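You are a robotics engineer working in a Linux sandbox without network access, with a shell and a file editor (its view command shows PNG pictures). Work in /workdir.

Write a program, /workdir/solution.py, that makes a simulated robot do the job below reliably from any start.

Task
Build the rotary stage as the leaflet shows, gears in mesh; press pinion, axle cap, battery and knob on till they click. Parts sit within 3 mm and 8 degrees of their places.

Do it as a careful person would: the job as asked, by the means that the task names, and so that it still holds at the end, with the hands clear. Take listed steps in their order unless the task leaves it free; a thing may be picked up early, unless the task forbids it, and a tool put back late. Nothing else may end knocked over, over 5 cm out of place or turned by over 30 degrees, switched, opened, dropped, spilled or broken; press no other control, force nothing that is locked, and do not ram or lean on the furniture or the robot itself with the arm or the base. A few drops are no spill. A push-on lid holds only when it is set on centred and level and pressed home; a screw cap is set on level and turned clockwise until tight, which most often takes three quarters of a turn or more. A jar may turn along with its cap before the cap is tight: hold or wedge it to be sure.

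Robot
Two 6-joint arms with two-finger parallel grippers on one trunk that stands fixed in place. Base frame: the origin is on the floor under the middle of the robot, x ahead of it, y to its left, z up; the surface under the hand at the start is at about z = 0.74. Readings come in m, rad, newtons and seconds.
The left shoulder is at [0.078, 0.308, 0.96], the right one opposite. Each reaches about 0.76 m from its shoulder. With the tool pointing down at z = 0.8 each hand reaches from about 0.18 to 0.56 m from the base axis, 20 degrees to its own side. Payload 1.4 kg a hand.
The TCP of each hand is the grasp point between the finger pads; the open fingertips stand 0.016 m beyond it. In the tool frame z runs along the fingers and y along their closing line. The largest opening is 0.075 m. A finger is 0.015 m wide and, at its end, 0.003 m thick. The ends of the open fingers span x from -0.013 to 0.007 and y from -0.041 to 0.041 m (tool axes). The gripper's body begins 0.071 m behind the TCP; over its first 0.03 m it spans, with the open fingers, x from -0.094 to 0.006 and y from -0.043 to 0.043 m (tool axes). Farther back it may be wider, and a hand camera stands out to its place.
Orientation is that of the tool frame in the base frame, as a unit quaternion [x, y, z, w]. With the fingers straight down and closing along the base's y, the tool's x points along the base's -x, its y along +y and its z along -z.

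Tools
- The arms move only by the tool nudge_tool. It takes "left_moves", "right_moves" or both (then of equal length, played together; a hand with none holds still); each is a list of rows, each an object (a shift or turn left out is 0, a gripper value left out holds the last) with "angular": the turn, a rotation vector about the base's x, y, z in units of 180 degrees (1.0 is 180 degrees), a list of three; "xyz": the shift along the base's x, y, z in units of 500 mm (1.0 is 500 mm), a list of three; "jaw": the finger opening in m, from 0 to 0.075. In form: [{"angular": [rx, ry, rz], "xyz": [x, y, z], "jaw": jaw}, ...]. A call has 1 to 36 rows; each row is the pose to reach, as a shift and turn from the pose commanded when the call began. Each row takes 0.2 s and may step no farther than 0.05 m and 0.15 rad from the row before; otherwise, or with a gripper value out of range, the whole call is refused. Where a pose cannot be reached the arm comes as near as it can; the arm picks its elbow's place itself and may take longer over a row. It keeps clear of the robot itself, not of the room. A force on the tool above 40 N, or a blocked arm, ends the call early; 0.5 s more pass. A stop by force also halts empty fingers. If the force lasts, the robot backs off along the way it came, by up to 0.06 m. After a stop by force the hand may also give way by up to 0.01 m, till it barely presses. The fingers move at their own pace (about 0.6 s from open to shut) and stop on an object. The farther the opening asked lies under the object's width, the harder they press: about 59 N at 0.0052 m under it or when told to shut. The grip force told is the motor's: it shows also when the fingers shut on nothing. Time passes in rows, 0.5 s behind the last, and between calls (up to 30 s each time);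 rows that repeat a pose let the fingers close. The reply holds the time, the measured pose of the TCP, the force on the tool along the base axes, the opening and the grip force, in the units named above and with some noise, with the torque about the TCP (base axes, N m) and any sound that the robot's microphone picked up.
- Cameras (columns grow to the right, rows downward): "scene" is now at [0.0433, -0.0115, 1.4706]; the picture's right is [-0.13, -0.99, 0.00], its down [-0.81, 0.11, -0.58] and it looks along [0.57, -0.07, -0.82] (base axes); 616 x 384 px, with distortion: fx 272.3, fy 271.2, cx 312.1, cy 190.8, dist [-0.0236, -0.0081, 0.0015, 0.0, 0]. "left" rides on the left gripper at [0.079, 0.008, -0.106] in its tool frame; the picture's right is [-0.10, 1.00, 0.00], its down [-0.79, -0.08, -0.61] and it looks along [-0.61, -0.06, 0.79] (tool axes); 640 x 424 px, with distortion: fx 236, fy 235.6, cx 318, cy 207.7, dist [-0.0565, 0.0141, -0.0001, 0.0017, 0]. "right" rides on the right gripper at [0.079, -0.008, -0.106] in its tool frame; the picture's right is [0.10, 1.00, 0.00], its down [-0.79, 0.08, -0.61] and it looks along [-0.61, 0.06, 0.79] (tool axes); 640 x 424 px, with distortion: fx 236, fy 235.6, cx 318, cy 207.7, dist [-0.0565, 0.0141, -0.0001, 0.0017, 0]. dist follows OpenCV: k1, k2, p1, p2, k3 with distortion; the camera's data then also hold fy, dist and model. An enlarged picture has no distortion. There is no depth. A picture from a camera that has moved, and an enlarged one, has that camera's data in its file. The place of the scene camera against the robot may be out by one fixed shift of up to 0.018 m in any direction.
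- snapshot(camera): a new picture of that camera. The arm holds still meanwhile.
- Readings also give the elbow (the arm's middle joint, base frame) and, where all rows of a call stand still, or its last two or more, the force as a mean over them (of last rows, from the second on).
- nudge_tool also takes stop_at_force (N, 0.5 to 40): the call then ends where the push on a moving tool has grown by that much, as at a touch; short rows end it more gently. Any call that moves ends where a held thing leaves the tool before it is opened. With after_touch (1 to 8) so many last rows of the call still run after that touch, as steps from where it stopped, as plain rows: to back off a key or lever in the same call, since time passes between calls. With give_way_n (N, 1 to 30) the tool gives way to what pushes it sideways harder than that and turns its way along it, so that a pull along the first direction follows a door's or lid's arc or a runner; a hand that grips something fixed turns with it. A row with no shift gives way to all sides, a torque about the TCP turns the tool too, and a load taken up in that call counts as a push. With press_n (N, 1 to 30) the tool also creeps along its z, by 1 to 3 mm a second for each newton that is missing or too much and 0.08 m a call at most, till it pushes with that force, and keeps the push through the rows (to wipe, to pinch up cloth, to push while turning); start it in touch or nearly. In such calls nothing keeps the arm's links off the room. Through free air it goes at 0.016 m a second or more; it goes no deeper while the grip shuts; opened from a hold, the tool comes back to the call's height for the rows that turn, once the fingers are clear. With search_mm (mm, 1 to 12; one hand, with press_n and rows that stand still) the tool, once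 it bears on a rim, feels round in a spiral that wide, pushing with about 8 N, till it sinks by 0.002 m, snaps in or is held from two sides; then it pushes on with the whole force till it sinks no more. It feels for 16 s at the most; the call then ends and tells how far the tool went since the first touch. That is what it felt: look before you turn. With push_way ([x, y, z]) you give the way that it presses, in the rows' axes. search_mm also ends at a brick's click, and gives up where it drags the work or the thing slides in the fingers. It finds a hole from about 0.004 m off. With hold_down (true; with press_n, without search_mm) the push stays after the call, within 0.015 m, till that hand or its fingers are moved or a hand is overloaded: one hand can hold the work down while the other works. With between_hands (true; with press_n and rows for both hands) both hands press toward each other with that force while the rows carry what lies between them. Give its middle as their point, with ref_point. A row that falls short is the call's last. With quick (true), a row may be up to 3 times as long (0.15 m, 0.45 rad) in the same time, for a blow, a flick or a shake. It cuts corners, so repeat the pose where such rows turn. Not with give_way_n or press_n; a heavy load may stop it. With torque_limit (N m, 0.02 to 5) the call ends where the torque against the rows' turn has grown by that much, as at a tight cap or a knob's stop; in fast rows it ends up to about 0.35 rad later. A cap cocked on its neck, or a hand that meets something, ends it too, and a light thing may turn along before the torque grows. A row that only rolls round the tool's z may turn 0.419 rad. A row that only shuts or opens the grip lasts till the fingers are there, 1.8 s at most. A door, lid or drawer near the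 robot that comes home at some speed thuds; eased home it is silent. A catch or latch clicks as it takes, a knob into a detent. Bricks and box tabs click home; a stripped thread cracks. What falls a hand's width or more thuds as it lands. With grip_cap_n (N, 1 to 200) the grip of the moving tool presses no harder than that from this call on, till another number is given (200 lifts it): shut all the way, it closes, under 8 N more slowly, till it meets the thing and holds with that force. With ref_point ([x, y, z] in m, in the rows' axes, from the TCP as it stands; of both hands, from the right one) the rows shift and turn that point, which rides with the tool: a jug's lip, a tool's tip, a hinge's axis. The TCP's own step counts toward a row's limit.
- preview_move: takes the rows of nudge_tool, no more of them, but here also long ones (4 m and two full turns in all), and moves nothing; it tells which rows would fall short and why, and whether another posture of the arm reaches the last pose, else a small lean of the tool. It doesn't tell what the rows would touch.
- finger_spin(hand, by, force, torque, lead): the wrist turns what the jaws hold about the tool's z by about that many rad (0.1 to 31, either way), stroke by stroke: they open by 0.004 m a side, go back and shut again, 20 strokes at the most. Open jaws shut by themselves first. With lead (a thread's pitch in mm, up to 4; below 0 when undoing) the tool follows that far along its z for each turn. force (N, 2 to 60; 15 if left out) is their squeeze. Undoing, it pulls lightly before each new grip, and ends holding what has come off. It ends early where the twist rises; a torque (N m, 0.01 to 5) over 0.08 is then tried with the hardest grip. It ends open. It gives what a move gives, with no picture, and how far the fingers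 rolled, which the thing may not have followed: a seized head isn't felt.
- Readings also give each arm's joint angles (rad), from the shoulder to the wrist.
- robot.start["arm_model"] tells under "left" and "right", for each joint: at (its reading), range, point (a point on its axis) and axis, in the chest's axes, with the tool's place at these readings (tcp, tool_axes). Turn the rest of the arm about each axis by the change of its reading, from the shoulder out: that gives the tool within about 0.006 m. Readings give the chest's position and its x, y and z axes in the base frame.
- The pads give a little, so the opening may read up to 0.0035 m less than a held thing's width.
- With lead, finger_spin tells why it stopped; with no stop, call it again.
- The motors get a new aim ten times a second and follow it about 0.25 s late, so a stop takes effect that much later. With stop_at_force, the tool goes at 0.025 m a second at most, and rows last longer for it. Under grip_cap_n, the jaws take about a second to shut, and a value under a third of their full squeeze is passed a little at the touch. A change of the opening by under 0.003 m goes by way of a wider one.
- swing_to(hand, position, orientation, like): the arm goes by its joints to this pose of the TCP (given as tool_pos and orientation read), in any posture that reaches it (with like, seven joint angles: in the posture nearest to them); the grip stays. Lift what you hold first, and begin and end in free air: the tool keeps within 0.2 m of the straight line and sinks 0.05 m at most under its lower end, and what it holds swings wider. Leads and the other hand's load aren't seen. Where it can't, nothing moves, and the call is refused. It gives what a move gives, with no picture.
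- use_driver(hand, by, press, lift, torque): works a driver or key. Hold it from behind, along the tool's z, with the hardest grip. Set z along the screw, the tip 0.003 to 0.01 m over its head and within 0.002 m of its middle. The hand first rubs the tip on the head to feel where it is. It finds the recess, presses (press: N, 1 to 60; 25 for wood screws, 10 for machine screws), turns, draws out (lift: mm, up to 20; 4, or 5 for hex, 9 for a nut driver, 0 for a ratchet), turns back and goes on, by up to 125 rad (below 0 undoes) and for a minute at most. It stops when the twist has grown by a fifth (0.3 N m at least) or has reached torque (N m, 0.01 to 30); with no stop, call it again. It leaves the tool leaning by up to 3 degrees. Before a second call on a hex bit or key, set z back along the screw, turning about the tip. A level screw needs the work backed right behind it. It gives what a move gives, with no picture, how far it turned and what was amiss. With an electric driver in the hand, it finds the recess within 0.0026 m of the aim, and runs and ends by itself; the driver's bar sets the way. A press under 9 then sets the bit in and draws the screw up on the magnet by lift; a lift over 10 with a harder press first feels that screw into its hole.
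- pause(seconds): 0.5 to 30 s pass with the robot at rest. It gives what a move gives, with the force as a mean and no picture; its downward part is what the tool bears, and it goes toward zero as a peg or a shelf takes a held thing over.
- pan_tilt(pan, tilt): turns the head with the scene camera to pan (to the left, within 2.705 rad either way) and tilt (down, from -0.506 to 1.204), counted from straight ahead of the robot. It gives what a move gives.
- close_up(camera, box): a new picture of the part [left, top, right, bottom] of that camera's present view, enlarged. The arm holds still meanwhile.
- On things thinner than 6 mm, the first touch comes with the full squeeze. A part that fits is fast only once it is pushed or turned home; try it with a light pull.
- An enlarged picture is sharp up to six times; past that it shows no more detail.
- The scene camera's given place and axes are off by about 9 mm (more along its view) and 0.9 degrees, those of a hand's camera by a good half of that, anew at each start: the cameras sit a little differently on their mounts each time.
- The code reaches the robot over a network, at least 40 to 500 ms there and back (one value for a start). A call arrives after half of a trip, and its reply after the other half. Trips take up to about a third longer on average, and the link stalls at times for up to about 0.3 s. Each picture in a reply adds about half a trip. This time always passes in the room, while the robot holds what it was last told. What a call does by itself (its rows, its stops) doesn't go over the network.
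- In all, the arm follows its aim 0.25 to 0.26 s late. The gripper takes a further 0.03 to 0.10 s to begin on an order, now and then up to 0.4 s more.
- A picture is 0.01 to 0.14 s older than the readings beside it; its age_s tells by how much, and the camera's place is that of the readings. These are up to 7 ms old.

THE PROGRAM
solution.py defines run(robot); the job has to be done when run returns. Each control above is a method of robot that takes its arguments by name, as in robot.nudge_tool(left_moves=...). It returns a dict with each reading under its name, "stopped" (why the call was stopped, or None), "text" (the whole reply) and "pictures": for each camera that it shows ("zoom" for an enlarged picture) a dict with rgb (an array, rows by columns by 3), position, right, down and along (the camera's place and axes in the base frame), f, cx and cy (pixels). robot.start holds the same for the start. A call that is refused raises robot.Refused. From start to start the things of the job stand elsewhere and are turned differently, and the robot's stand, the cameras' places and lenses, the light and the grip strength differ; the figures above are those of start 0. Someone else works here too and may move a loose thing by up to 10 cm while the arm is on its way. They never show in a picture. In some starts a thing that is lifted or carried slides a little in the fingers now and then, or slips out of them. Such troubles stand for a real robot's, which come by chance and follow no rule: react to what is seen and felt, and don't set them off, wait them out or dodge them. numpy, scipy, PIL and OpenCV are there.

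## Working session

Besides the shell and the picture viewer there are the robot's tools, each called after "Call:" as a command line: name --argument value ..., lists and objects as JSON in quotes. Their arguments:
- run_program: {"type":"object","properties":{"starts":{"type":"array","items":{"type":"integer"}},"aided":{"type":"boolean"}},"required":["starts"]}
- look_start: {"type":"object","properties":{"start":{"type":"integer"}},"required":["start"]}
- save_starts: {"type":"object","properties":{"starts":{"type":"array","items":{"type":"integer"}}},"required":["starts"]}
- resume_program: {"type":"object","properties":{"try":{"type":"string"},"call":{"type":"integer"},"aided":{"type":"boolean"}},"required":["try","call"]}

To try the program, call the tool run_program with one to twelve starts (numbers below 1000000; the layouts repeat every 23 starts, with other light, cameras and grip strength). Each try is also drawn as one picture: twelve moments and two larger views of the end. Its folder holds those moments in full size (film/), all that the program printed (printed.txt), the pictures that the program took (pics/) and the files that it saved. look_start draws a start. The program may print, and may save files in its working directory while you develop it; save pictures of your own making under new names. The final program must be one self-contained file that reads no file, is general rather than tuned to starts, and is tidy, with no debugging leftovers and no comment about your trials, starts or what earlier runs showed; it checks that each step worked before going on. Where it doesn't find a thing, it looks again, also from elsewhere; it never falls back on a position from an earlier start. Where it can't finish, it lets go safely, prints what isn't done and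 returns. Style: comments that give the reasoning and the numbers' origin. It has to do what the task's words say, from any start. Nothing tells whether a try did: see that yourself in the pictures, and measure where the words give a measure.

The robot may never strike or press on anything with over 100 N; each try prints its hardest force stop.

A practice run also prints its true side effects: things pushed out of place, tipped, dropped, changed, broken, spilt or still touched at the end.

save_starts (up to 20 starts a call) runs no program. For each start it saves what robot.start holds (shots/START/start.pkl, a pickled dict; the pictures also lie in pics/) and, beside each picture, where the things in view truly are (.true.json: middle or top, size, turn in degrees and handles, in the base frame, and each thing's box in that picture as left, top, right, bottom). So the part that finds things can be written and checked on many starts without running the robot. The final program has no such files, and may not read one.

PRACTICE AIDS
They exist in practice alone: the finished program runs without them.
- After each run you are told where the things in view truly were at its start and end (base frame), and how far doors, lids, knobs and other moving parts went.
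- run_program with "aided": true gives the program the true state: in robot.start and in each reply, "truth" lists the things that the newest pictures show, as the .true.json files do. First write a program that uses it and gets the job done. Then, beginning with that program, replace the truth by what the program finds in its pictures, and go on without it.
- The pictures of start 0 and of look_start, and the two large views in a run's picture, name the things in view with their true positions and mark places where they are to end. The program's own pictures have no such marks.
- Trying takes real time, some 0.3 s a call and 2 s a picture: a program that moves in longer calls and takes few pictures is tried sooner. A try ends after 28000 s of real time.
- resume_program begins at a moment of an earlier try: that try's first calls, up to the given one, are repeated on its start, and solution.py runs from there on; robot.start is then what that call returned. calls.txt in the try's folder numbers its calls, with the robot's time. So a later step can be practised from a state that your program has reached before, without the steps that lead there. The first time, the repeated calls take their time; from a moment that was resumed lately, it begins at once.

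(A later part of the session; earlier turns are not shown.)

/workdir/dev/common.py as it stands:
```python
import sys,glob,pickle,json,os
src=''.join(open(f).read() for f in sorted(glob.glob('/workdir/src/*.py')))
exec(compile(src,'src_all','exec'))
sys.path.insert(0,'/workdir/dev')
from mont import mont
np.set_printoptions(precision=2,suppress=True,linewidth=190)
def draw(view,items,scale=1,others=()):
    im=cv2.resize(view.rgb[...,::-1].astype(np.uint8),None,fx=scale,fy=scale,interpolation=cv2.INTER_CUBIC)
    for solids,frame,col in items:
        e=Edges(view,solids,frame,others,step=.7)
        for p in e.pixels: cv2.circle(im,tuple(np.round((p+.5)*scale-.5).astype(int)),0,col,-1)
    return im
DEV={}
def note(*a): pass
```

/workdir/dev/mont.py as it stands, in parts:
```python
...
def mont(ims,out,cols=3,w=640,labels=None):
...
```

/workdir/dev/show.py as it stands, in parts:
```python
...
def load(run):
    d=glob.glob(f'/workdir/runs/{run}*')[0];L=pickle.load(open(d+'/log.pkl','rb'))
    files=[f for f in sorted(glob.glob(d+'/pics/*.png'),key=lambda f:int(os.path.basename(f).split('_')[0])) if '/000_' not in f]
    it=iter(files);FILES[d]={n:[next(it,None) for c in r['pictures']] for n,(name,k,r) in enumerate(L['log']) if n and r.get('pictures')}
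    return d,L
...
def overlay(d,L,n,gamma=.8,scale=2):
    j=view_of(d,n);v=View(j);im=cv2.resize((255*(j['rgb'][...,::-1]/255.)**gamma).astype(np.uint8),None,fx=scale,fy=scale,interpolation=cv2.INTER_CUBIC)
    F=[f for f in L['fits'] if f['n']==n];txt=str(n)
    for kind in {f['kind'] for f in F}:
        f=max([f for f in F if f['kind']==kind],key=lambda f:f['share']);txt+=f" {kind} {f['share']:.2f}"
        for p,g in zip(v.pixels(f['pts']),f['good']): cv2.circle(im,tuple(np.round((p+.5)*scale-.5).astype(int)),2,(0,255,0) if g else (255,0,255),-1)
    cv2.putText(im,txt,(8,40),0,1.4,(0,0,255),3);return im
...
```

```bash
cd /workdir; grep "taught\|survey platter" runs/019_start79/notes.txt | cut -c1-200; awk -F'[][]' '$2>=336 && $2<=399' runs/019_start72/notes.txt | grep -v "truth-est\|  at \|inspect\|press\|postures" | cut -c1-150; awk -F'[][]' '$2>=351 && $2<=470' runs/019_start84/notes.txt | grep -v "inspect\|press\|postures" | cut -c1-130 | head -70
```

```text
[8]   survey platter [-254.3   45.2    8.4] yaw 9 lean 0
[18] left taught 4 [ -2.2 -29.    7.2   0.5  -2.6   0.7  -1.   -0.4  -1.2   0.    0.2   0.1   0.1   0.    0.    0.1  -0.2  -0. ] mount [-1.8 -1.9 -7.8]
[30] right taught 4 [ -9.4 -21.8  13.1   0.8  -0.7  -0.2   1.1  -0.7   1.5   0.    0.    0.1   0.2   0.    0.    0.1  -0.   -0.2] mount [-3.4  0.4  0.4]
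[336] battery right tilt 38 width 0 cost 6.4 goal [ 18.  -41.2   0. ] 3 angles [  19.8   67.3   48.2   28.2    2.1 -100.9]
[339]   locate battery 0.99 moved [ 2.8 -1.2 -0.6] yaw 170.1 lean 2
[341]   locate battery 0.89 moved [ 0.1 -0.5  0.6] yaw 170.5 lean 1
[343]   locate battery 0.88 moved [-0.2 -0.   0.1] yaw 170.5 lean 1
[343]   miss [-0.5 -0.1  0.9] push 1.8
[353]   touched [-3.7 -0.8  4.3] [-1.8  6.6 -9.5]
[354]   dragged [4.7 3.  7.1] [ -5.1  13.  -12.2]
[362]   survey battery [ 51.4 111.  -11.5] yaw 0 lean 0
[362] battery right tilt 50 width 21 cost 4.1 goal [-28. -74.   0.] lean 0 angles [15.4 76.6 23.4 64.4 47.2 68.1]
[365]   locate battery 0.96 moved [-0.6  0.  -0.6] yaw 0.0 lean 1
[367]   locate battery 0.86 moved [-1.8 -2.3 -0.4] yaw 1.8 lean 0
[369]   locate battery 0.73 moved [ 0.6  0.3 -3.1] yaw 2.1 lean 2
[369]   miss [-0.6  0.6 -4.7] push 0.8
[371]   locate battery 0.84 moved [-0.7 -1.3 -2.4] yaw 3.9 lean 1
[371]   miss [ 1.6  2.9 -6.2] push 4.5
[371] TROUBLE the right arm doesn't reach that far 
[379] battery right tilt 50 width 21 cost 5.8 goal [-28. -74.   0.] lean 0 angles [15.4 76.2 24.  64.  47.2 68. ]
[382]   locate battery 1.18 moved [ 0.4  0.7 -1. ] yaw -0.1 lean 0
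[382] battery right tilt 50 width 21 cost 6.0 goal [-28. -74.   0.] lean 0 angles [15.4 76.5 23.6 64.3 47.2 68.2]
[384]   locate battery 0.97 moved [-1.2 -0.6 -0.2] yaw 0.1 lean 1
[386]   locate battery 0.85 moved [-1.4 -1.  -0.1] yaw 1.3 lean 0
[388]   locate battery 0.49 moved [ 2.6  0.8 -3.2] yaw 0.5 lean 1
[388] TROUBLE the right camera doesn't show the battery where it was 
[396] battery right tilt 30 width 0 cost 6.5 goal [173.5 -22.3   0. ] 10 angles [ 21.6  67.4  40.6  46.4  12.8 -65. ]
[399]   locate battery 1.16 moved [ 0.6  0.1 -0.7] yaw -0.0 lean 1
[399] battery right tilt 30 width 0 cost 6.5 goal [173.5 -22.3   0. ] 10 angles [ 21.6  67.5  40.7  46.2  12.8 -65. ]
[351] battery left tilt 30 width 0 cost 4.5 goal [-11.4 -43.5   0. ] 3 angles [-19.7  54.4  67.7  27.6   2.1 -85.8]
[354]   locate battery 0.69 moved [ 1.5 -2.1  2.1] yaw 157.1 lean 0
[356]   locate battery 0.80 moved [-1.   0.1  0.7] yaw 157.4 lean 1
[358]   locate battery 0.79 moved [-0.2 -0.1 -0. ] yaw 157.4 lean 1
[358]   miss [ 0.2 -1.   0.5] push 1.9
[370]   touched [-3.9  0.7  4.4] [  0.9   7.1 -14.2]
[371]   dragged [ 4.8 -1.1  7.2] [  0.7  12.7 -17. ]
[379]   survey battery [ 62.  121.5 -12.4] yaw 165 lean 0
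[379] battery left tilt 0 width 21 cost 0.0 goal [-28. -74.   0.] lean 0 angles [-18.7  62.5  44.7  72.5  -0.5 -86.9]
[382]   locate battery 0.43 moved [  4.  -11.1  -1.6] yaw 177.1 lean 0
[382] TROUBLE the left camera doesn't show the battery where it was 
[390] battery left tilt 0 width 21 cost 0.0 goal [-28. -74.   0.] lean 0 angles [-8.9 63.1 43.5 73.  -0.5 83.7]
[393]   locate battery 0.40 moved [  1.5 -14.2  -3.6] yaw 177.7 lean 0
[393] TROUBLE the left camera doesn't show the battery where it was 
[401] battery left tilt 27 width 21 cost 0.8 goal [-28. -74.   0.] lean 0 angles [-18.4  63.1  43.2  75.1  26.5  93.7]
[404]   locate battery 1.08 moved [-4.5 -2.   3.7] yaw 165.1 lean 0
[404] battery left tilt 27 width 21 cost 0.8 goal [-28. -74.   0.] lean 0 angles [-18.4  63.   43.1  75.3  26.5  93.8]
[406]   locate battery 0.86 moved [-4.2 -2.   2.5] yaw 165.1 lean 0
[408]   locate battery 0.95 moved [-0.5 -0.2  0.2] yaw 165.1 lean 0
[410]   locate battery 0.88 moved [-0.2  0.2 -0.2] yaw 165.2 lean 0
[410]   miss [0.7 0.3 0. ] push 1.1
[411]   gripped 20.2 56.2
[415]   load 0.83 slid [ 0.2  0.  -0.6] turn [ 0.2 -0.2  0.3] views 1
[416]   at [-3.2  1.5 35.8] turn [-0.3  0.5 -0.4] F [-0.7 -0.5  0.9] w 20.2  
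[416]       truth-est [ 0.2  0.5 -1.8] tilt 1 yaw 0.0
[418]   at [-0.1  1.3 17.6] turn [ 0.1  0.1 -0. ] F [0.7 0.3 0.5] w 20.2  
[418]       truth-est [ 1.1 -0.3 -1.6] tilt 0 yaw 0.0
[420]   at [ 2.2  0.9 12.5] turn [ 0.  -0.5  0.1] F [-0.3 -1.2  1.3] w 20.2  
[420]       truth-est [ 0.8  0.1 -1.5] tilt 1 yaw 0.0
[422]   at [ 2.2  0.5 12. ] turn [-0.1 -0.4  0.5] F [ 0.6  0.9 -0.5] w 20.2  
[422]       truth-est [ 0.8 -0.5 -1. ] tilt 1 yaw 0.0
[424]   at [ 2.3  1.4 12.2] turn [ 0.1 -0.4  0.4] F [ 2.   1.3 -1.9] w 20.2  
[424]       truth-est [ 0.7 -0.4 -1.2] tilt 1 yaw 0.0
[426]   at [1.5 1.8 9.9] turn [ 0.1 -0.1  0.3] F [-2.9 -0.9  9.6] w 20.2  
[426]       truth-est [ 0.5  0.2 -0.9] tilt 0 yaw 0.0
[428]   at [1.5 1.6 9.9] turn [ 0.2 -0.2 -0. ] F [ 2.7 -1.1  0.3] w 20.2  
[428]       truth-est [ 0.5  0.4 -0.9] tilt 0 yaw 0.0
[430]   at [1.5 1.6 9.9] turn [ 0.3 -0.2 -0. ] F [ 0.6 -0.8  7.9] w 20.2  
[430]       truth-est [ 0.5  0.4 -0.9] tilt 0 yaw 0.0
[432]   at [-0.5 -4.5  9.9] turn [-0.4  0.  -0.2] F [2.1 0.8 0. ] w 20.2  
[432]       truth-est [ 0.5  0.5 -0.9] tilt 0 yaw 0.0
[434]   at [-0.5 -4.5  9.8] turn [-0.3 -0.1 -0.1] F [-0.1  0.5  8.7] w 20.2  
[434]       truth-est [ 0.5  0.5 -0.8] tilt 0 yaw 0.0
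[436]   at [0.3 1.6 9.8] turn [ 0.   0.2 -0.3] F [-0.9 -0.7  0.4] w 20.2  
[436]       truth-est [ 0.7  0.4 -0.8] tilt 0 yaw 0.0
[438]   at [0.4 1.5 9.7] turn [ 0.1  0.1 -0.3] F [0.1 0.4 8.1] w 20.2  
[438]       truth-est [ 0.6 -0.5 -0.7] tilt 0 yaw 0.0
[440]   at [-0.8  1.3  9.7] turn [ 0.1  0.1 -0.1] F [-2.1 -1.3 -0.2] w 20.2  
[440]       truth-est [ 0.8 -0.3 -0.7] tilt 0 yaw 0.0
[442]   at [-1.   0.3  7.6] turn [-0.2  0.   0. ] F [-0.4  0.1  1.3] w 20.2  
[442]       truth-est [ 1.  -0.3 -1.6] tilt 0 yaw 0.0
[446]   load 0.88 slid [-0.5 -0.1  0.3] turn [0.1 0.6 0.2] views 1
[447]   at [-0.6  1.7 30.9] turn [ 0.3  0.7 -0.3] F [ 3.   0.3 -2.3] w 20.2  
[447]       truth-est [-0.4  0.3 -0.9] tilt 0 yaw 0.0
[449]   at [ 2.   0.7 19.6] turn [ 0.2  0.  -0. ] F [-1.4  0.4  0.3] w 20.2  
[449]       truth-est [ 0.   0.3 -1.6] tilt 1 yaw 0.0
[451]   at [ 1.8  1.6 12.6] turn [0.3 0.1 0. ] F [-0.1 -0.7  0.8] w 20.2  
[451]       truth-est [ 0.2  0.4 -1.6] tilt 1 yaw 0.0
[453]   at [ 1.6  1.5 12.1] turn [ 0.1 -0.   0.2] F [-1.7 -1.1  0. ] w 20.2  
[453]       truth-est [-0.6 -0.5 -1.1] tilt 1 yaw 0.0
[455]   at [0.5 0.1 7.2] turn [-0.3 -0.1  0.4] F [-0.9  0.6  1.7] w 20.2  
[455]       truth-est [-0.5 -0.1 -1.2] tilt 1 yaw 0.0
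[457]   at [0.5 0.1 3.5] turn [-0.2 -0.1  0.4] F [-0.6  0.1  1.2] w 20.2  
[457]       truth-est [-0.5 -0.1 -1.5] tilt 1 yaw 0.0
[458]    !! nudge_tool heard: snap
[462]       truth-est [0.5 0.2 0. ] tilt 0 yaw -72.0
[462]       truth-est [ 0.1 -0.1  0.2] tilt 0 yaw 30.0
[462]       truth-est [-0.  0.  0.] tilt 0 yaw 0.0
[469] knob left tilt 0 width 21 cost 0.0 goal [ 79. -79.   6.] lean 0 angles [ 16.1  30.7 107.   41.9  -0.5 -36.4]
```

```bash
cd /workdir/dev; python3 - <<'E'
from show import *
d,L=load('019_start72');A=[overlay(d,L,n) for n in (388,)]
d,L=load('019_start84');A+=[overlay(d,L,n) for n in (382,393)]
d,L=load('019_start92');A+=[overlay(d,L,n) for n in (364,)]
mont(A,'/workdir/pics/m.png',2,700)
E
```

```text
(no output)
```

```bash
cd /workdir; ls; wc -l src/*.py; ls dev; cat dev/build.sh; cat dev/tail0.py
```

```text
__pycache__
dev
pics
runs
shots
solution.py
src
src_012
start0
   225 src/a_geometry.py
   156 src/b_models.py
   176 src/c_vision.py
   359 src/d_arm.py
   211 src/e_plan.py
   269 src/f_scene.py
   444 src/g_task.py
  1840 total
an6.py
an6b.pkl
an6b.py
an6c.py
an6d.py
build.sh
bundle.py
calbase.py
calbase2.py
calfing.py
calfing2.py
calfing3.py
calfing4.py
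calparts.py
calparts2.py
common.py
det_test.py
ed.py
far.py
fric.py
kin.py
kin0.py
lib0.py
mkset.py
mont.py
plan_test.py
plot.py
show.py
summ.py
surveys.pkl
t1.py
t10.py
t11.py
t12.py
t13.py
t14.py
t15.py
t16.py
t17.py
t18.py
t19.py
t2.py
t20.py
t3.py
t4.py
t5.py
t6.py
t7.py
t8.py
t9.py
tail0.py
tail1.py
tail2.py
tail3.py
tail_drag.py
tail_drop.py
tail_stale.py
tri0.py
#!/bin/bash
# usage: build.sh tailfile...   (dev build)
cd /workdir; cat src/*.py dev/tail0.py "$@" > solution.py; python3 -m py_compile solution.py && wc -l solution.py


# ---- development only
import pickle, traceback, time
np.set_printoptions(precision=1, suppress=True, linewidth=200)
NAMES={'roller post':'post','brass bush':'bush','gear motor':'motor','yellow idler gear':'idler','blue drive gear':'gear','stage platter':'platter','red pinion':'pinion','axle cap':'cap','stage battery':'battery','speed knob':'knob'}
DEV=dict(n=0,log=[],truth={},notes=open('notes.txt','w'),W=None,reply=None)
def note(*a):
    if a!=('',): print(f"[{DEV['n']}]",*a,file=DEV['notes'],flush=True)
def extra(r):
    keys=('t:','left_','right_','chest','head pan','left joints','right joints','stops so far','truth')
    return ' / '.join(l for l in r['text'].split('\n') if l and not l.startswith(keys))[:200]
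def true_of(name,at):
    c=[t for t in DEV.get('seen',[]) if NAMES.get(t['name'])==name]
    if c and DEV['W'] is not None:
        return min(c,key=lambda t:np.linalg.norm(carry(DEV['W'],1e3*np.array(t['centre']))-at))
def truth_note(job,part,now):
    t=true_of(part.kind.name,now[:3,3])
    if t:
        p=carry(DEV['W'],1e3*np.array(t['centre']));p[2]=1e3*t['foot_top_z'][0]-752+9*(part.kind.name=='platter')
        note('      truth-est',p-now[:3,3],'tilt',t['tilt'],'yaw',round(wrap(t['yaw']+heading(DEV['W'][:3,0])),1))
def survey_note(job):
    now=[(p.kind.name,p.frame) for p in job.parts if not p.seated];old=DEV.get('old')
    for n,f in now:
        if old is None or min([np.linalg.norm(f[:3,3]-g[:3,3]) for m,g in old if m==n],default=99)>8: note('  survey',n,f[:3,3],'yaw',round(heading(f[:3,0])),'lean',round(lean(f)))
    DEV['old']=now;dump()
class Spy:
    def __init__(s,robot): s.robot=robot;s.start=robot.start;s.Refused=robot.Refused;DEV['log'].append(('start',{},s.slim(robot.start)))
    def slim(s,r): return {k:({c:{a:b for a,b in p.items() if a!='rgb'} for c,p in v.items()} if k=='pictures' else v) for k,v in r.items() if k!='text'}
    def __getattr__(s,name):
        def call(**k):
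            if DEV['n']>DEV.get('cap',800): raise RuntimeError('call cap')
            r=getattr(s.robot,name)(**k);DEV['n']+=1;DEV['log'].append((name,k,s.slim(r)))
            if r.get('pictures') and 'truth' in r: DEV['seen']=r['truth']
            if r.get('heard') or r.get('stopped') or any('out of reach' in key for key in r): note('   !!',name,extra(r))
            return r
        return call
def spy(robot):
    for t in robot.start.get('truth',[]):
        if t['name']=='stage base': DEV['W']=inverse(upright(t['centre'][0]*1e3,t['centre'][1]*1e3,752,t['yaw']))
    return Spy(robot)
_fit=Fit.__init__
def _keep(self,views,solids,prior,weights,pivot,reaches,others=(),begin=None,step=1.5):
    _fit(self,views,solids,prior,weights,pivot,reaches,others,begin,step)
    if hasattr(self,'marks'):
        DEV.setdefault('fits',[]).append(dict(n=getattr(views[0],'n',DEV['n']),frame=self.frame,prior=prior,share=self.share,found=self.found,pts=carry(self.frame,self.marks[:,:3]).astype(np.float32),good=self.good,kind=next((k for k,v in SHAPES.items() if v is solids),'base' if solids is BASE else 'other')))
Fit.__init__=_keep
_view=View.__init__
def _v(self,p):
    for v in DEV.get('live',[]): DEV['cams'][v.n]=v.camera
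    _view(self,p);self.n=DEV['n'];DEV['live']=DEV.get('live',[])[-4:]+[self];DEV.setdefault('cams',{})[self.n]=self.camera
View.__init__=_v
def dump(): pickle.dump(dict(log=DEV['log'],fits=DEV.get('fits',[]),cams={**DEV.get('cams',{}),**{v.n:v.camera for v in DEV.get('live',[])}},W=DEV['W']),open('log.pkl','wb'))
_run=run
def run(robot):
    try: _run(robot)
    except Exception:
        note(traceback.format_exc());print(traceback.format_exc()[-600:])
    dump()
```

View /workdir/pics/m.png

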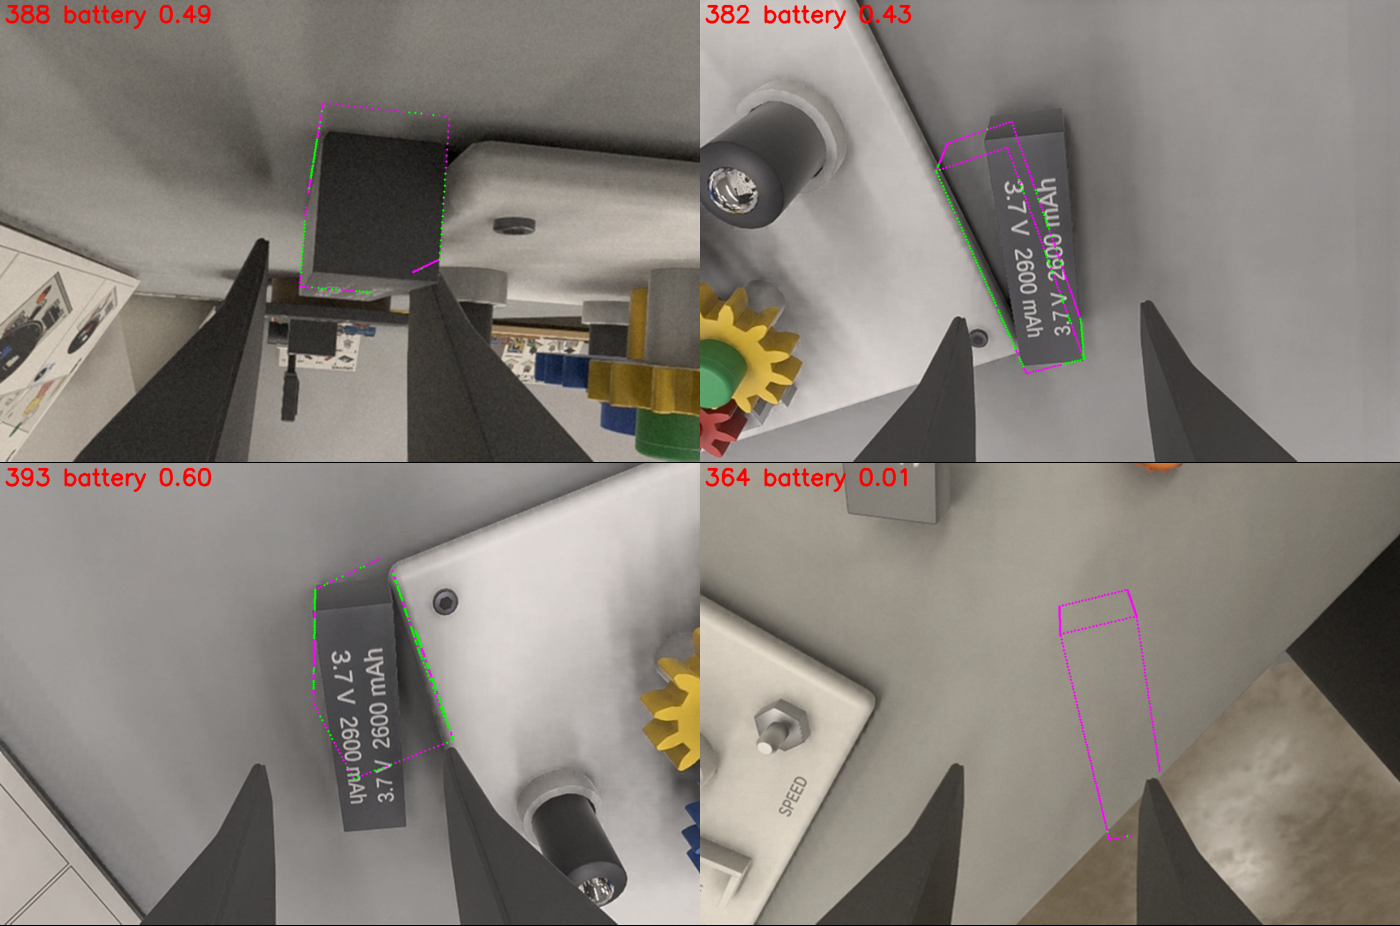

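```bash
cd /workdir; cat src/a_geometry.py src/b_models.py
```

```text
import itertools
import math
import re

import cv2
import numpy as np
from scipy.spatial import ConvexHull
from scipy.spatial.transform import Rotation

# Lengths are in mm and angles in degrees, except where they go to or come from the robot.
# A pose is a 4 x 4 matrix that takes a body's own coordinates to those of its parent frame.

UP = np.array([0.0, 0.0, 1.0])


def pose(shift=(0, 0, 0), turn=None):
    result = np.eye(4)
    result[:3, 3] = shift
    if turn is not None:
        result[:3, :3] = turn
    return result


def spin(vector):
    """The turn that a rotation vector (degrees) stands for."""
    return cv2.Rodrigues(np.radians(np.asarray(vector, float)))[0]


def spin_of(turn):
    return np.degrees(Rotation.from_matrix(turn[:3, :3]).as_rotvec())


def upright(x, y, z, yaw=0.0):
    return pose((x, y, z), spin((0, 0, yaw)))


def raised(frame, by):
    return pose(UP * by) @ frame


def inverse(frame):
    return pose(-frame[:3, :3].T @ frame[:3, 3], frame[:3, :3].T)


def carry(frame, points):
    return np.asarray(points, float) @ frame[:3, :3].T + frame[:3, 3]


def turned(frame, vector, pivot):
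    """The frame after a turn about a point of its parent frame."""
    turn = spin(vector)
    return pose(pivot - turn @ pivot, turn) @ frame


def unit(vectors):
    vectors = np.asarray(vectors, float)
    return vectors / np.maximum(np.linalg.norm(vectors, axis=-1, keepdims=True), 1e-9)


def heading(vector):
    return math.degrees(math.atan2(vector[1], vector[0]))


def toward(angle):
    return np.array([math.cos(math.radians(angle)), math.sin(math.radians(angle)), 0.0])


def wrap(angle, period=360.0):
    return (angle + period / 2) % period - period / 2


def lean(frame):
    """By how many degrees a body's z axis is off its parent's."""
    return math.degrees(math.acos(np.clip(frame[2, 2], -1, 1)))


def levelling(axis, goal=UP):
    """The shortest turn that lays axis on goal."""
    cross = np.cross(axis, goal)
    return unit(cross) * math.degrees(math.atan2(np.linalg.norm(cross), np.dot(axis, goal)))


def circle(radius, at=(0, 0), corners=48, phase=0.0):
    angles = math.radians(phase) + np.arange(corners) * 2 * np.pi / corners
    return np.asarray(at, float) + radius * np.c_[np.cos(angles), np.sin(angles)]


def oblong(length, width, at=(0, 0), rounding=0.0):
    signs = ((1, 1), (-1, 1), (-1, -1), (1, -1))
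    arcs = [circle(rounding, (sx * (length / 2 - rounding), sy * (width / 2 - rounding)), 16, 90 * k)
            [:5 if rounding else 1] for k, (sx, sy) in enumerate(signs)]
    return np.vstack(arcs) + at


def toothed(teeth, flank):
    """A gear's outline with a tooth on the x axis; flank lists (radius, half thickness), root to tip."""
    side = np.array([(math.sqrt(r * r - h * h), h) for r, h in flank])
    tooth = np.vstack([side * (1, -1), side[::-1]])
    return np.vstack([tooth @ spin((0, 0, 360 * k / teeth))[:2, :2].T for k in range(teeth)])


# An edge is sought as a fall in one mix of red, green and blue from inside a face to outside it.
BRIGHT, DARK, EITHER, UNSEEN = "bright", "dark", "either", None
MIXES = {BRIGHT: (.33, .34, .33), DARK: (-.33, -.34, -.33), EITHER: (.33, .34, .33),
         "red": (.8, -.4, -.4), "orange": (.7, -.1, -.6), "yellow": (.45, .35, -.8),
         "green": (-.6, .9, -.3), "blue": (-.65, -.1, .75)}
MIX_NAMES = list(MIXES)
MIX_WEIGHTS = np.array([MIXES[name] for name in MIX_NAMES], np.float32)


class Solid:
    """An outline with holes, drawn upward from z0 to z1.

    rim, foot, side and crease tell how the edges show: those of the top, the bottom and the wall against
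    what lies behind, and that of an end against its own wall. A hole shows only its nearer edge, as
    bore tells; without a bore it is a window, with edges like those outside.
    """

    def __init__(self, outline, z0, z1, holes=(), fillet=0.0, foot_fillet=0.0,
                 rim=BRIGHT, crease=BRIGHT, foot=UNSEEN, side=UNSEEN, bore=BRIGHT):
        self.z0, self.z1, self.fillet, self.foot_fillet = z0, z1, fillet, foot_fillet
        self.shows = dict(rim=rim, crease=crease, foot=foot, side=side, bore=bore)
        loops = [outline] + [hole[::-1] for hole in holes]
        self.count = len(outline)
        self.start = np.vstack(loops)
        self.run = np.vstack([np.roll(loop, -1, 0) - loop for loop in loops])
        self.normal = unit(np.c_[self.run[:, 1], -self.run[:, 0]])
        self.corners = np.array([(*xy, z) for z in (z0, z1) for xy in outline])
        self.middle = outline.mean(0)
        radii = np.linalg.norm(outline - self.middle, axis=1)
        self.radius, self.round = radii.max(), self.count > 12 and np.ptp(radii) < 1e-6

    def edges(self, eye, step):
        """Rows of (point, direction along the edge, direction out of the face, mix) as seen from eye."""
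        lengths = np.linalg.norm(self.run, axis=1)
        ends = np.cumsum(lengths)
        marks = np.arange(step / 2, ends[-1], step)
        k = np.searchsorted(ends, marks)
        flat = self.start[k] + self.run[k] * (1 - (ends[k] - marks) / lengths[k])[:, None]
        zeros = np.zeros(len(k))
        # A circle's edge is taken as smooth, or its corners would seem to tell how it is turned.
        out = np.c_[np.where((self.round & (k < self.count))[:, None], unit(flat - self.middle), self.normal[k]), zeros]
        along = np.c_[-out[:, 1], out[:, 0], zeros]
        faces = np.einsum("ij,ij->i", eye[:2] - self.start, self.normal) > 0
        outer, facing = (k < self.count) | (not self.shows["bore"]), faces[k]

        # On a face seen at under 8 degrees, holes and print blur into its outline.
        steep = abs(eye[2] - self.z1) > 0.14 * np.maximum(np.linalg.norm(eye[:2] - flat, axis=1), math.hypot(*eye[:2]))
        rows, bulky = [], (k < self.count) & (self.z1 - self.z0 > 1)
        for contour, z, fillet, way in (("rim", self.z1, self.fillet, 1), ("foot", self.z0, self.foot_fillet, -1)):
            # A rounded edge shows where the line of sight grazes it.
            sharp = np.c_[flat, zeros + z]
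            core = sharp - fillet * (out + way * UP)
            normal = unit(np.cross(along, core - eye))
            grazed = core + fillet * normal * np.sign(np.einsum("ij,ij->i", normal, out + way * UP))[:, None]
            if (eye[2] - z) * way > 0:
                kinds = [(contour, grazed, out, outer & ~facing & (steep | bulky)),
                         ("crease", sharp, out, outer & facing & steep), ("bore", sharp, out, ~outer & steep)]
            else:
                kinds = [(contour, grazed, way * UP + 0 * out, outer & facing & (steep | bulky))]
            rows += [np.c_[points, along, outward, zeros + MIX_NAMES.index(self.shows[kind])][chosen]
                     for kind, points, outward, chosen in kinds if self.shows[kind]]
        if self.shows["side"]:
            heights = np.arange(self.z0 + self.foot_fillet + step / 2, self.z1 - self.fillet, step)
            for i in np.flatnonzero(faces[:self.count] != np.roll(faces[:self.count], 1)):
                outward = unit(self.normal[i] + self.normal[(i - 1) % self.count])
                rows += [[[*self.start[i], z, *UP, *outward, 0, MIX_NAMES.index(self.shows["side"])]] for z in heights]
        return np.vstack(rows) if rows else np.zeros((0, 10))

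    def covers(self, flat):
        """Which points of the plane lie within the outline and in no hole."""
        rise = flat[:, 1:] - self.start[:, 1]
        crossed = (rise >= 0) != (rise >= self.run[:, 1])
        where = self.start[:, 0] + rise * self.run[:, 0] / np.where(self.run[:, 1] == 0, 1, self.run[:, 1])
        return (crossed & (where > flat[:, :1])).sum(1) % 2 == 1

    def hides(self, points, eye):
        """Which points this solid hides from eye. The first 0.4 mm don't count: edges lie on solids."""
        rays = eye - points
        rise = np.where(np.abs(rays[:, 2]) < 1e-6, 1e-6, rays[:, 2])
        low, high = (self.z0 - points[:, 2]) / rise, (self.z1 - 0.4 * self.fillet - points[:, 2]) / rise
        enter = np.maximum(np.minimum(low, high), (0.4 + self.fillet + self.foot_fillet) / np.linalg.norm(rays, axis=1))
        leave = np.minimum(np.maximum(low, high), 1)
        a, d = points[:, :2] + enter[:, None] * rays[:, :2], (leave - enter)[:, None] * rays[:, :2]
        nearest = np.clip(np.einsum("ij,ij->i", self.middle - a, d) / (np.einsum("ij,ij->i", d, d) + 1e-9), 0, 1)
        hidden = (enter < leave) & (np.linalg.norm(a + nearest[:, None] * d - self.middle, axis=1) < self.radius)
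        if hidden.any():
            a, d = a[hidden], d[hidden]
            gx, gy = self.start[:, 0] - a[:, :1], self.start[:, 1] - a[:, 1:]
            skew = d[:, :1] * self.run[:, 1] - d[:, 1:] * self.run[:, 0] + 1e-12
            on_ray, on_edge = (gx * self.run[:, 1] - gy * self.run[:, 0]) / skew, (gx * d[:, 1:] - gy * d[:, :1]) / skew
            hidden[hidden] = ((on_ray > 0) & (on_ray < 1) & (on_edge >= 0) & (on_edge < 1)).any(1) | self.covers(a)
        return hidden

    def distance(self, points):
        """How far points are from this solid; 0 within it."""
        gap = points[:, None, :2] - self.start
        share = np.clip(np.einsum("ijk,jk->ij", gap, self.run) / np.einsum("jk,jk->j", self.run, self.run), 0, 1)
        aside = np.linalg.norm(gap - share[..., None] * self.run, axis=2).min(1) * ~self.covers(points[:, :2])
        return np.hypot(aside, np.maximum(0, np.maximum(points[:, 2] - self.z1, self.z0 - points[:, 2])))


class Hull:
    """A convex piece of any shape. It hides what lies within margin of it; only its contour shows."""

    def __init__(self, corners, shows=UNSEEN, margin=0.0):
        self.hull, self.shows, self.margin = ConvexHull(corners), shows, margin

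    def edges(self, eye, step):
        hull, rows = self.hull, [np.zeros((0, 10))]
        faces = hull.equations[:, :3] @ eye + hull.equations[:, 3] > 0
        for i, k in zip(*np.nonzero(faces[:, None] & ~faces[hull.neighbors] & bool(self.shows))):
            a, b = hull.points[np.delete(hull.simplices[i], k)]
            marks = np.arange(step / 2, np.linalg.norm(b - a), step)[:, None]
            rest = np.r_[unit(b - a), unit(a - hull.points.mean(0)), MIX_NAMES.index(self.shows)]
            rows.append(np.c_[a + marks * unit(b - a), rest + 0 * marks])
        return np.vstack(rows)

    def hides(self, points, eye):
        normals, offsets = self.hull.equations[:, :3], self.hull.equations[:, 3] - self.margin
        height, slope = points @ normals.T + offsets, (eye - points) @ normals.T + 1e-9
        crossing = -height / slope
        enter = np.maximum(np.where(slope < 0, crossing, 0).max(1), 0)
        leave = np.minimum(np.where(slope > 0, crossing, 1).min(1), 1)
        return (leave - enter) * np.linalg.norm(eye - points, axis=1) > 0.5


# ---------------------------------------------------------------- the kit and the gripper

# All sizes were measured on the kit. The base's frame lies on the middle of the plate's top, with x to
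# the right and y away as the leaflet draws it. A part's frame lies on the middle of its foot.

TABLE = -12.0  # the plate is 10 mm thick and stands on 2 mm feet
SPINDLE, AXLE, DIAL = (0.0, 0.0), (46.94, 27.1), (79.0, -79.0)
MOTOR, BATTERY = (62.53, -2.21), (-28.0, -74.0)
SOCKETS = [tuple(70 * toward(angle)[:2]) for angle in (85, 200, 312)]


def cradle(at, length, width, gap, height, wall=2.88):
    """Two brackets that leave a gap for the fingers in the middle of each long side."""
    x, y = length / 2, width / 2
    bracket = np.array([(gap / 2, y), (gap / 2, y - wall), (x - wall, y - wall), (x - wall, wall - y),
                        (gap / 2, wall - y), (gap / 2, -y), (x, -y), (x, y)])
    return [Solid(bracket * sign + at, 0, height) for sign in (1, -1)]


def pin(radius, at, z0, z1):
    return Solid(circle(radius, at), z0, z1, fillet=0.5, rim=EITHER, crease=UNSEEN, side=DARK)


BASE = [Solid(oblong(200, 200, rounding=4), -10, 0, fillet=3.5, foot_fillet=3.5, crease=UNSEEN, foot=BRIGHT),
        *[Solid(circle(13.42, at), 0, 10, [circle(10.42, at)]) for at in SOCKETS],
        *cradle(MOTOR, 42.8, 32.8, 16.35, 11), *cradle(BATTERY, 81.9, 27.9, 32.3, 9),
        pin(5, SPINDLE, 0, 35.8), pin(3, AXLE, 23.8, 41.2), pin(3, DIAL, 6, 16.2),
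        Solid(circle(6.87, AXLE), 0, 23.8, rim=EITHER, side=DARK),
        Solid(circle(8, DIAL, 6, 30), 0, 6, rim=DARK, crease=EITHER, side=DARK, foot=DARK),
        *[Solid(circle(3.3, at), 0, 1.5, rim=DARK, crease=UNSEEN, foot=DARK)
          for at in ((87, 87), (-87, 87), (-87, -87))]]


def dyed(colour, **others):
    return {"rim": colour, "foot": colour, "side": colour, **others}


def gear(teeth, root, tip, colour, holes=()):
    flank = [(root + share * (tip - root), half) for share, half in ((0, 2.05), (.5, 1.88), (.78, 1.3), (1, .53))]
    return Solid(toothed(teeth, flank), 0, 9.5, holes, **dyed(colour))


SHAPES = {
    "bush": [Solid(circle(9), 0, 24, [circle(5.5)], 0.3, 0.3, **dyed("yellow", crease=EITHER, bore=EITHER))],
    "motor": [Solid(oblong(36, 26, rounding=0.5), 0, 22, (), 0.3, 1.8, **dyed(EITHER, crease=EITHER)),
              Solid(circle(5.8), 22, 24.1, **dyed("yellow", crease=UNSEEN)),
              Solid(circle(2.45), 24.1, 32.7, fillet=0.7, rim=EITHER, crease=UNSEEN, side=EITHER)],
    "pinion": [gear(10, 11.58, 17.4, "red"), Solid(circle(7.27), 9.5, 17.6, fillet=0.5, rim=EITHER)],
    "idler": [gear(12, 14.6, 20.4, "yellow", [circle(3.4)])],
    "cap": [Solid(circle(8), 0, 11.7, fillet=1.3, foot_fillet=0.5, **dyed("green", crease=UNSEEN))],
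    "gear": [gear(24, 32.47, 38.4, "blue"), Solid(circle(15.93), 9.5, 23.4, [circle(8.5)], rim=EITHER)],
    "post": [Solid(circle(10), 0, 42.8, (), 1.7, 1.7, **dyed(DARK, crease=UNSEEN)),
             Solid(circle(5.5), 42.8, 47.5, rim=UNSEEN, crease=UNSEEN)],  # its ball mirrors the room
    "battery": [Solid(oblong(75, 20.8), 0, 23.6, **dyed(DARK, crease=EITHER))],
    "knob": [Solid(circle(10.25), 0, 11, **dyed("orange", rim=UNSEEN, crease=UNSEEN)),
             Solid(circle(9.8), 11, 17, fillet=1.5, **dyed("orange", crease=UNSEEN, foot=UNSEEN))],
    "platter": [Solid(circle(85, corners=96), 0, 7.9, [oblong(27.9, 34.2, (x, 0), 4) for x in (31, -31)],
                      **dyed(DARK, crease=UNSEEN, bore=UNSEEN)),
                *[Solid(oblong(9.4, 1.8, (77.9, 0)) @ spin(UP * angle)[:2, :2], 7.9, 8) for angle in range(0, 360, 30)]],
}


ON, BEHIND, THROUGH = range(3)
UPRIGHT, ACROSS, ON_SIDE, ON_END, INVERTED = (0, 0, 0), (0, 0, 90), (90, 0, 0), (0, 90, 0), (180, 0, 0)


def patch(length, width, z):
    """Points all over an oblong about the z axis."""
    return np.array(list(itertools.product(np.linspace(-length, length, 25) / 2, np.linspace(-width, width, 11) / 2, [z])))


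class Kind:
    """What there is to know about one kind of part.

    paint: the colour by which it is sought; the grey motor is sought by its brass collar.
    period: the turn after which it looks the same (0 if it is round).
    grips: (the turn that takes the y axis to the pads' closing line, the width between the pads).
    holds: (the fingertips' height over its foot, how far they reach past its axis when leaning most).
    entry: how far above its seat it first meets its counterpart.
    topples: the turns to the other postures in which it can rest, but for those as good as upright.
    mark: where a label or a bore tells one face from the opposite one.
    catches: where a fingertip can drag it without tipping it; hook tells whether that presses on it,
    catches behind it, or reaches through it and presses on its block.
    """

    def __init__(self, name, paint, period, grips, holds, entry, topples=(), mark=None, catches=(), hook=ON, clicks=False):
        self.name, self.paint, self.period, self.grips, self.holds = name, paint, period, grips, holds
        self.entry, self.mark, self.catches, self.hook, self.clicks = entry, mark, catches, hook, clicks
        self.solids = SHAPES[name]
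        self.painted = {"motor": self.solids[1:2], "platter": self.solids[:1]}.get(name, self.solids)
        self.corners = np.vstack([solid.corners for solid in self.solids])
        self.height = max(solid.z1 for solid in self.solids)
        self.middle = UP * self.solids[0].z1 / 2
        self.size = max(self.solids[0].radius, self.height / 2)
        self.rests = [pose(turn=spin(turn)) @ pose(-self.middle) for turn in [UPRIGHT, *topples]]
        self.rests = [pose(-UP * carry(rest, self.corners)[:, 2].min()) @ rest for rest in self.rests]

    def yaws(self, rest, step):
        """The turns, some step apart, in which a posture looks different."""
        period = self.period if abs(rest[2, 2]) > 0.9 else 360
        return np.arange(0, period, min(step, period / 6)) if period else [0]


KINDS = {kind.name: kind for kind in (
    Kind("bush", "yellow", 0, [(UPRIGHT, 18)], [(9, 0), (13, 0)], 35.8, [ON_END]),
    Kind("motor", "yellow", 180, [(UPRIGHT, 26), (ACROSS, 36)], [(14, 7)], 11, [ON_SIDE, ON_END],
         catches=[(10, 0, 22), (-10, 0, 22)]),
    Kind("pinion", "red", 36, [(ACROSS, 34.8)], [(2, 2), (4, 2)], 9, [ON_END, INVERTED], catches=[(0, 0, 17.6)], clicks=True),
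    Kind("idler", "yellow", 30, [(UPRIGHT, 40.8)], [(2, 2), (4, 2)], 17.4, [ON_END], catches=[(0, 0, 9.5)]),
    Kind("cap", "green", 0, [(UPRIGHT, 16)], [(3, 0)], 7.2, [ON_END, INVERTED], patch(9, 9, 0), [(0, 0, 11.7)], clicks=True),
    Kind("gear", "blue", 15, [(UPRIGHT, 32)], [(13, 0)], 11.8, catches=[(0, 0, 19)]),
    Kind("post", DARK, 0, [(UPRIGHT, 20)], [(18, 0), (24, 0), (29, 0)], 10, [ON_END]),
    Kind("battery", DARK, 180, [(UPRIGHT, 21), (ON_SIDE, 23.6)], [(13, 7)], 9, [ON_SIDE, ON_END, INVERTED],
         patch(40, 13, 23.6), [(0, 19, 19), (0, -19, 19), (46, 0, 19), (-46, 0, 19)], BEHIND, clicks=True),
    Kind("knob", "orange", 0, [(UPRIGHT, 21)], [(4, 0)], 10.2, [ON_END, INVERTED], patch(9, 9, 0), [(0, 0, 17)], clicks=True),
    Kind("platter", DARK, 180, [(ACROSS, 34.2)], [(0.5, 7), (2.5, -1)], 8.4, catches=[(31, 0, 6), (-31, 0, 6)], hook=THROUGH))}

# The leaflet's steps in their order, each part with its seat. The gears' turns are the leaflet's, in
# which they mesh.
STEPS = [("bush", upright(*SPINDLE, 0)), ("motor", upright(*MOTOR, 0)), ("pinion", upright(*MOTOR, 24, 7.2)),
         ("idler", upright(*AXLE, 23.8, 15)), ("cap", upright(*AXLE, 34)), ("gear", upright(*SPINDLE, 24)),
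         *[("post", upright(*at, 0)) for at in SOCKETS],
         ("battery", upright(*BATTERY, 0)), ("knob", upright(*DIAL, 6)), ("platter", upright(*SPINDLE, 48))]
BLOCK = 20.0  # the height of the wooden block on which the platter is laid out


class Part:
    def __init__(self, kind, frame):
        self.kind, self.frame, self.seated = kind, frame, False

    @property
    def middle(self):
        return carry(self.frame, self.kind.middle)

    @property
    def top(self):
        return carry(self.frame, self.kind.corners)[:, 2].max()


# A finger's cross-sections at its tip, knee and root; y counts from the face of the pad.
FINGER = np.array([[(3.4, 0, 15.8), (4, 2.6, 15.8), (-6.5, 1.9, 15.8), (-6.5, 0, 15.8)],
                   [(10.1, 0, -11.3), (4.6, 6.9, -11.3), (-28.8, 6, -11.9), (-28.8, 0, -11.9)],
                   [(6, 0, -58), (5.3, 24.7, -58), (-60, 28, -50), (-60, 0, -46)]])


def fingers(opening, shows=UNSEEN, margin=0.0):
    """Both fingers in the tool's frame, each as two wedges."""
    return [Hull((np.vstack(FINGER[k:k + 2]) + (0, opening / 2, 0)) * (1, side, 1), shows, margin)
            for side in (1, -1) for k in (0, 1)]


# Fingers, gripper, camera and wrist, generously, as they hide things from the head.
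ARM_END = [*fingers(34, margin=4), Hull(np.array(list(itertools.product((-105, 20), (-60, 60), (-230, -55))), float)),
           Hull(np.array(list(itertools.product((0, 105), (-30, 30), (-135, -80))), float))]
```

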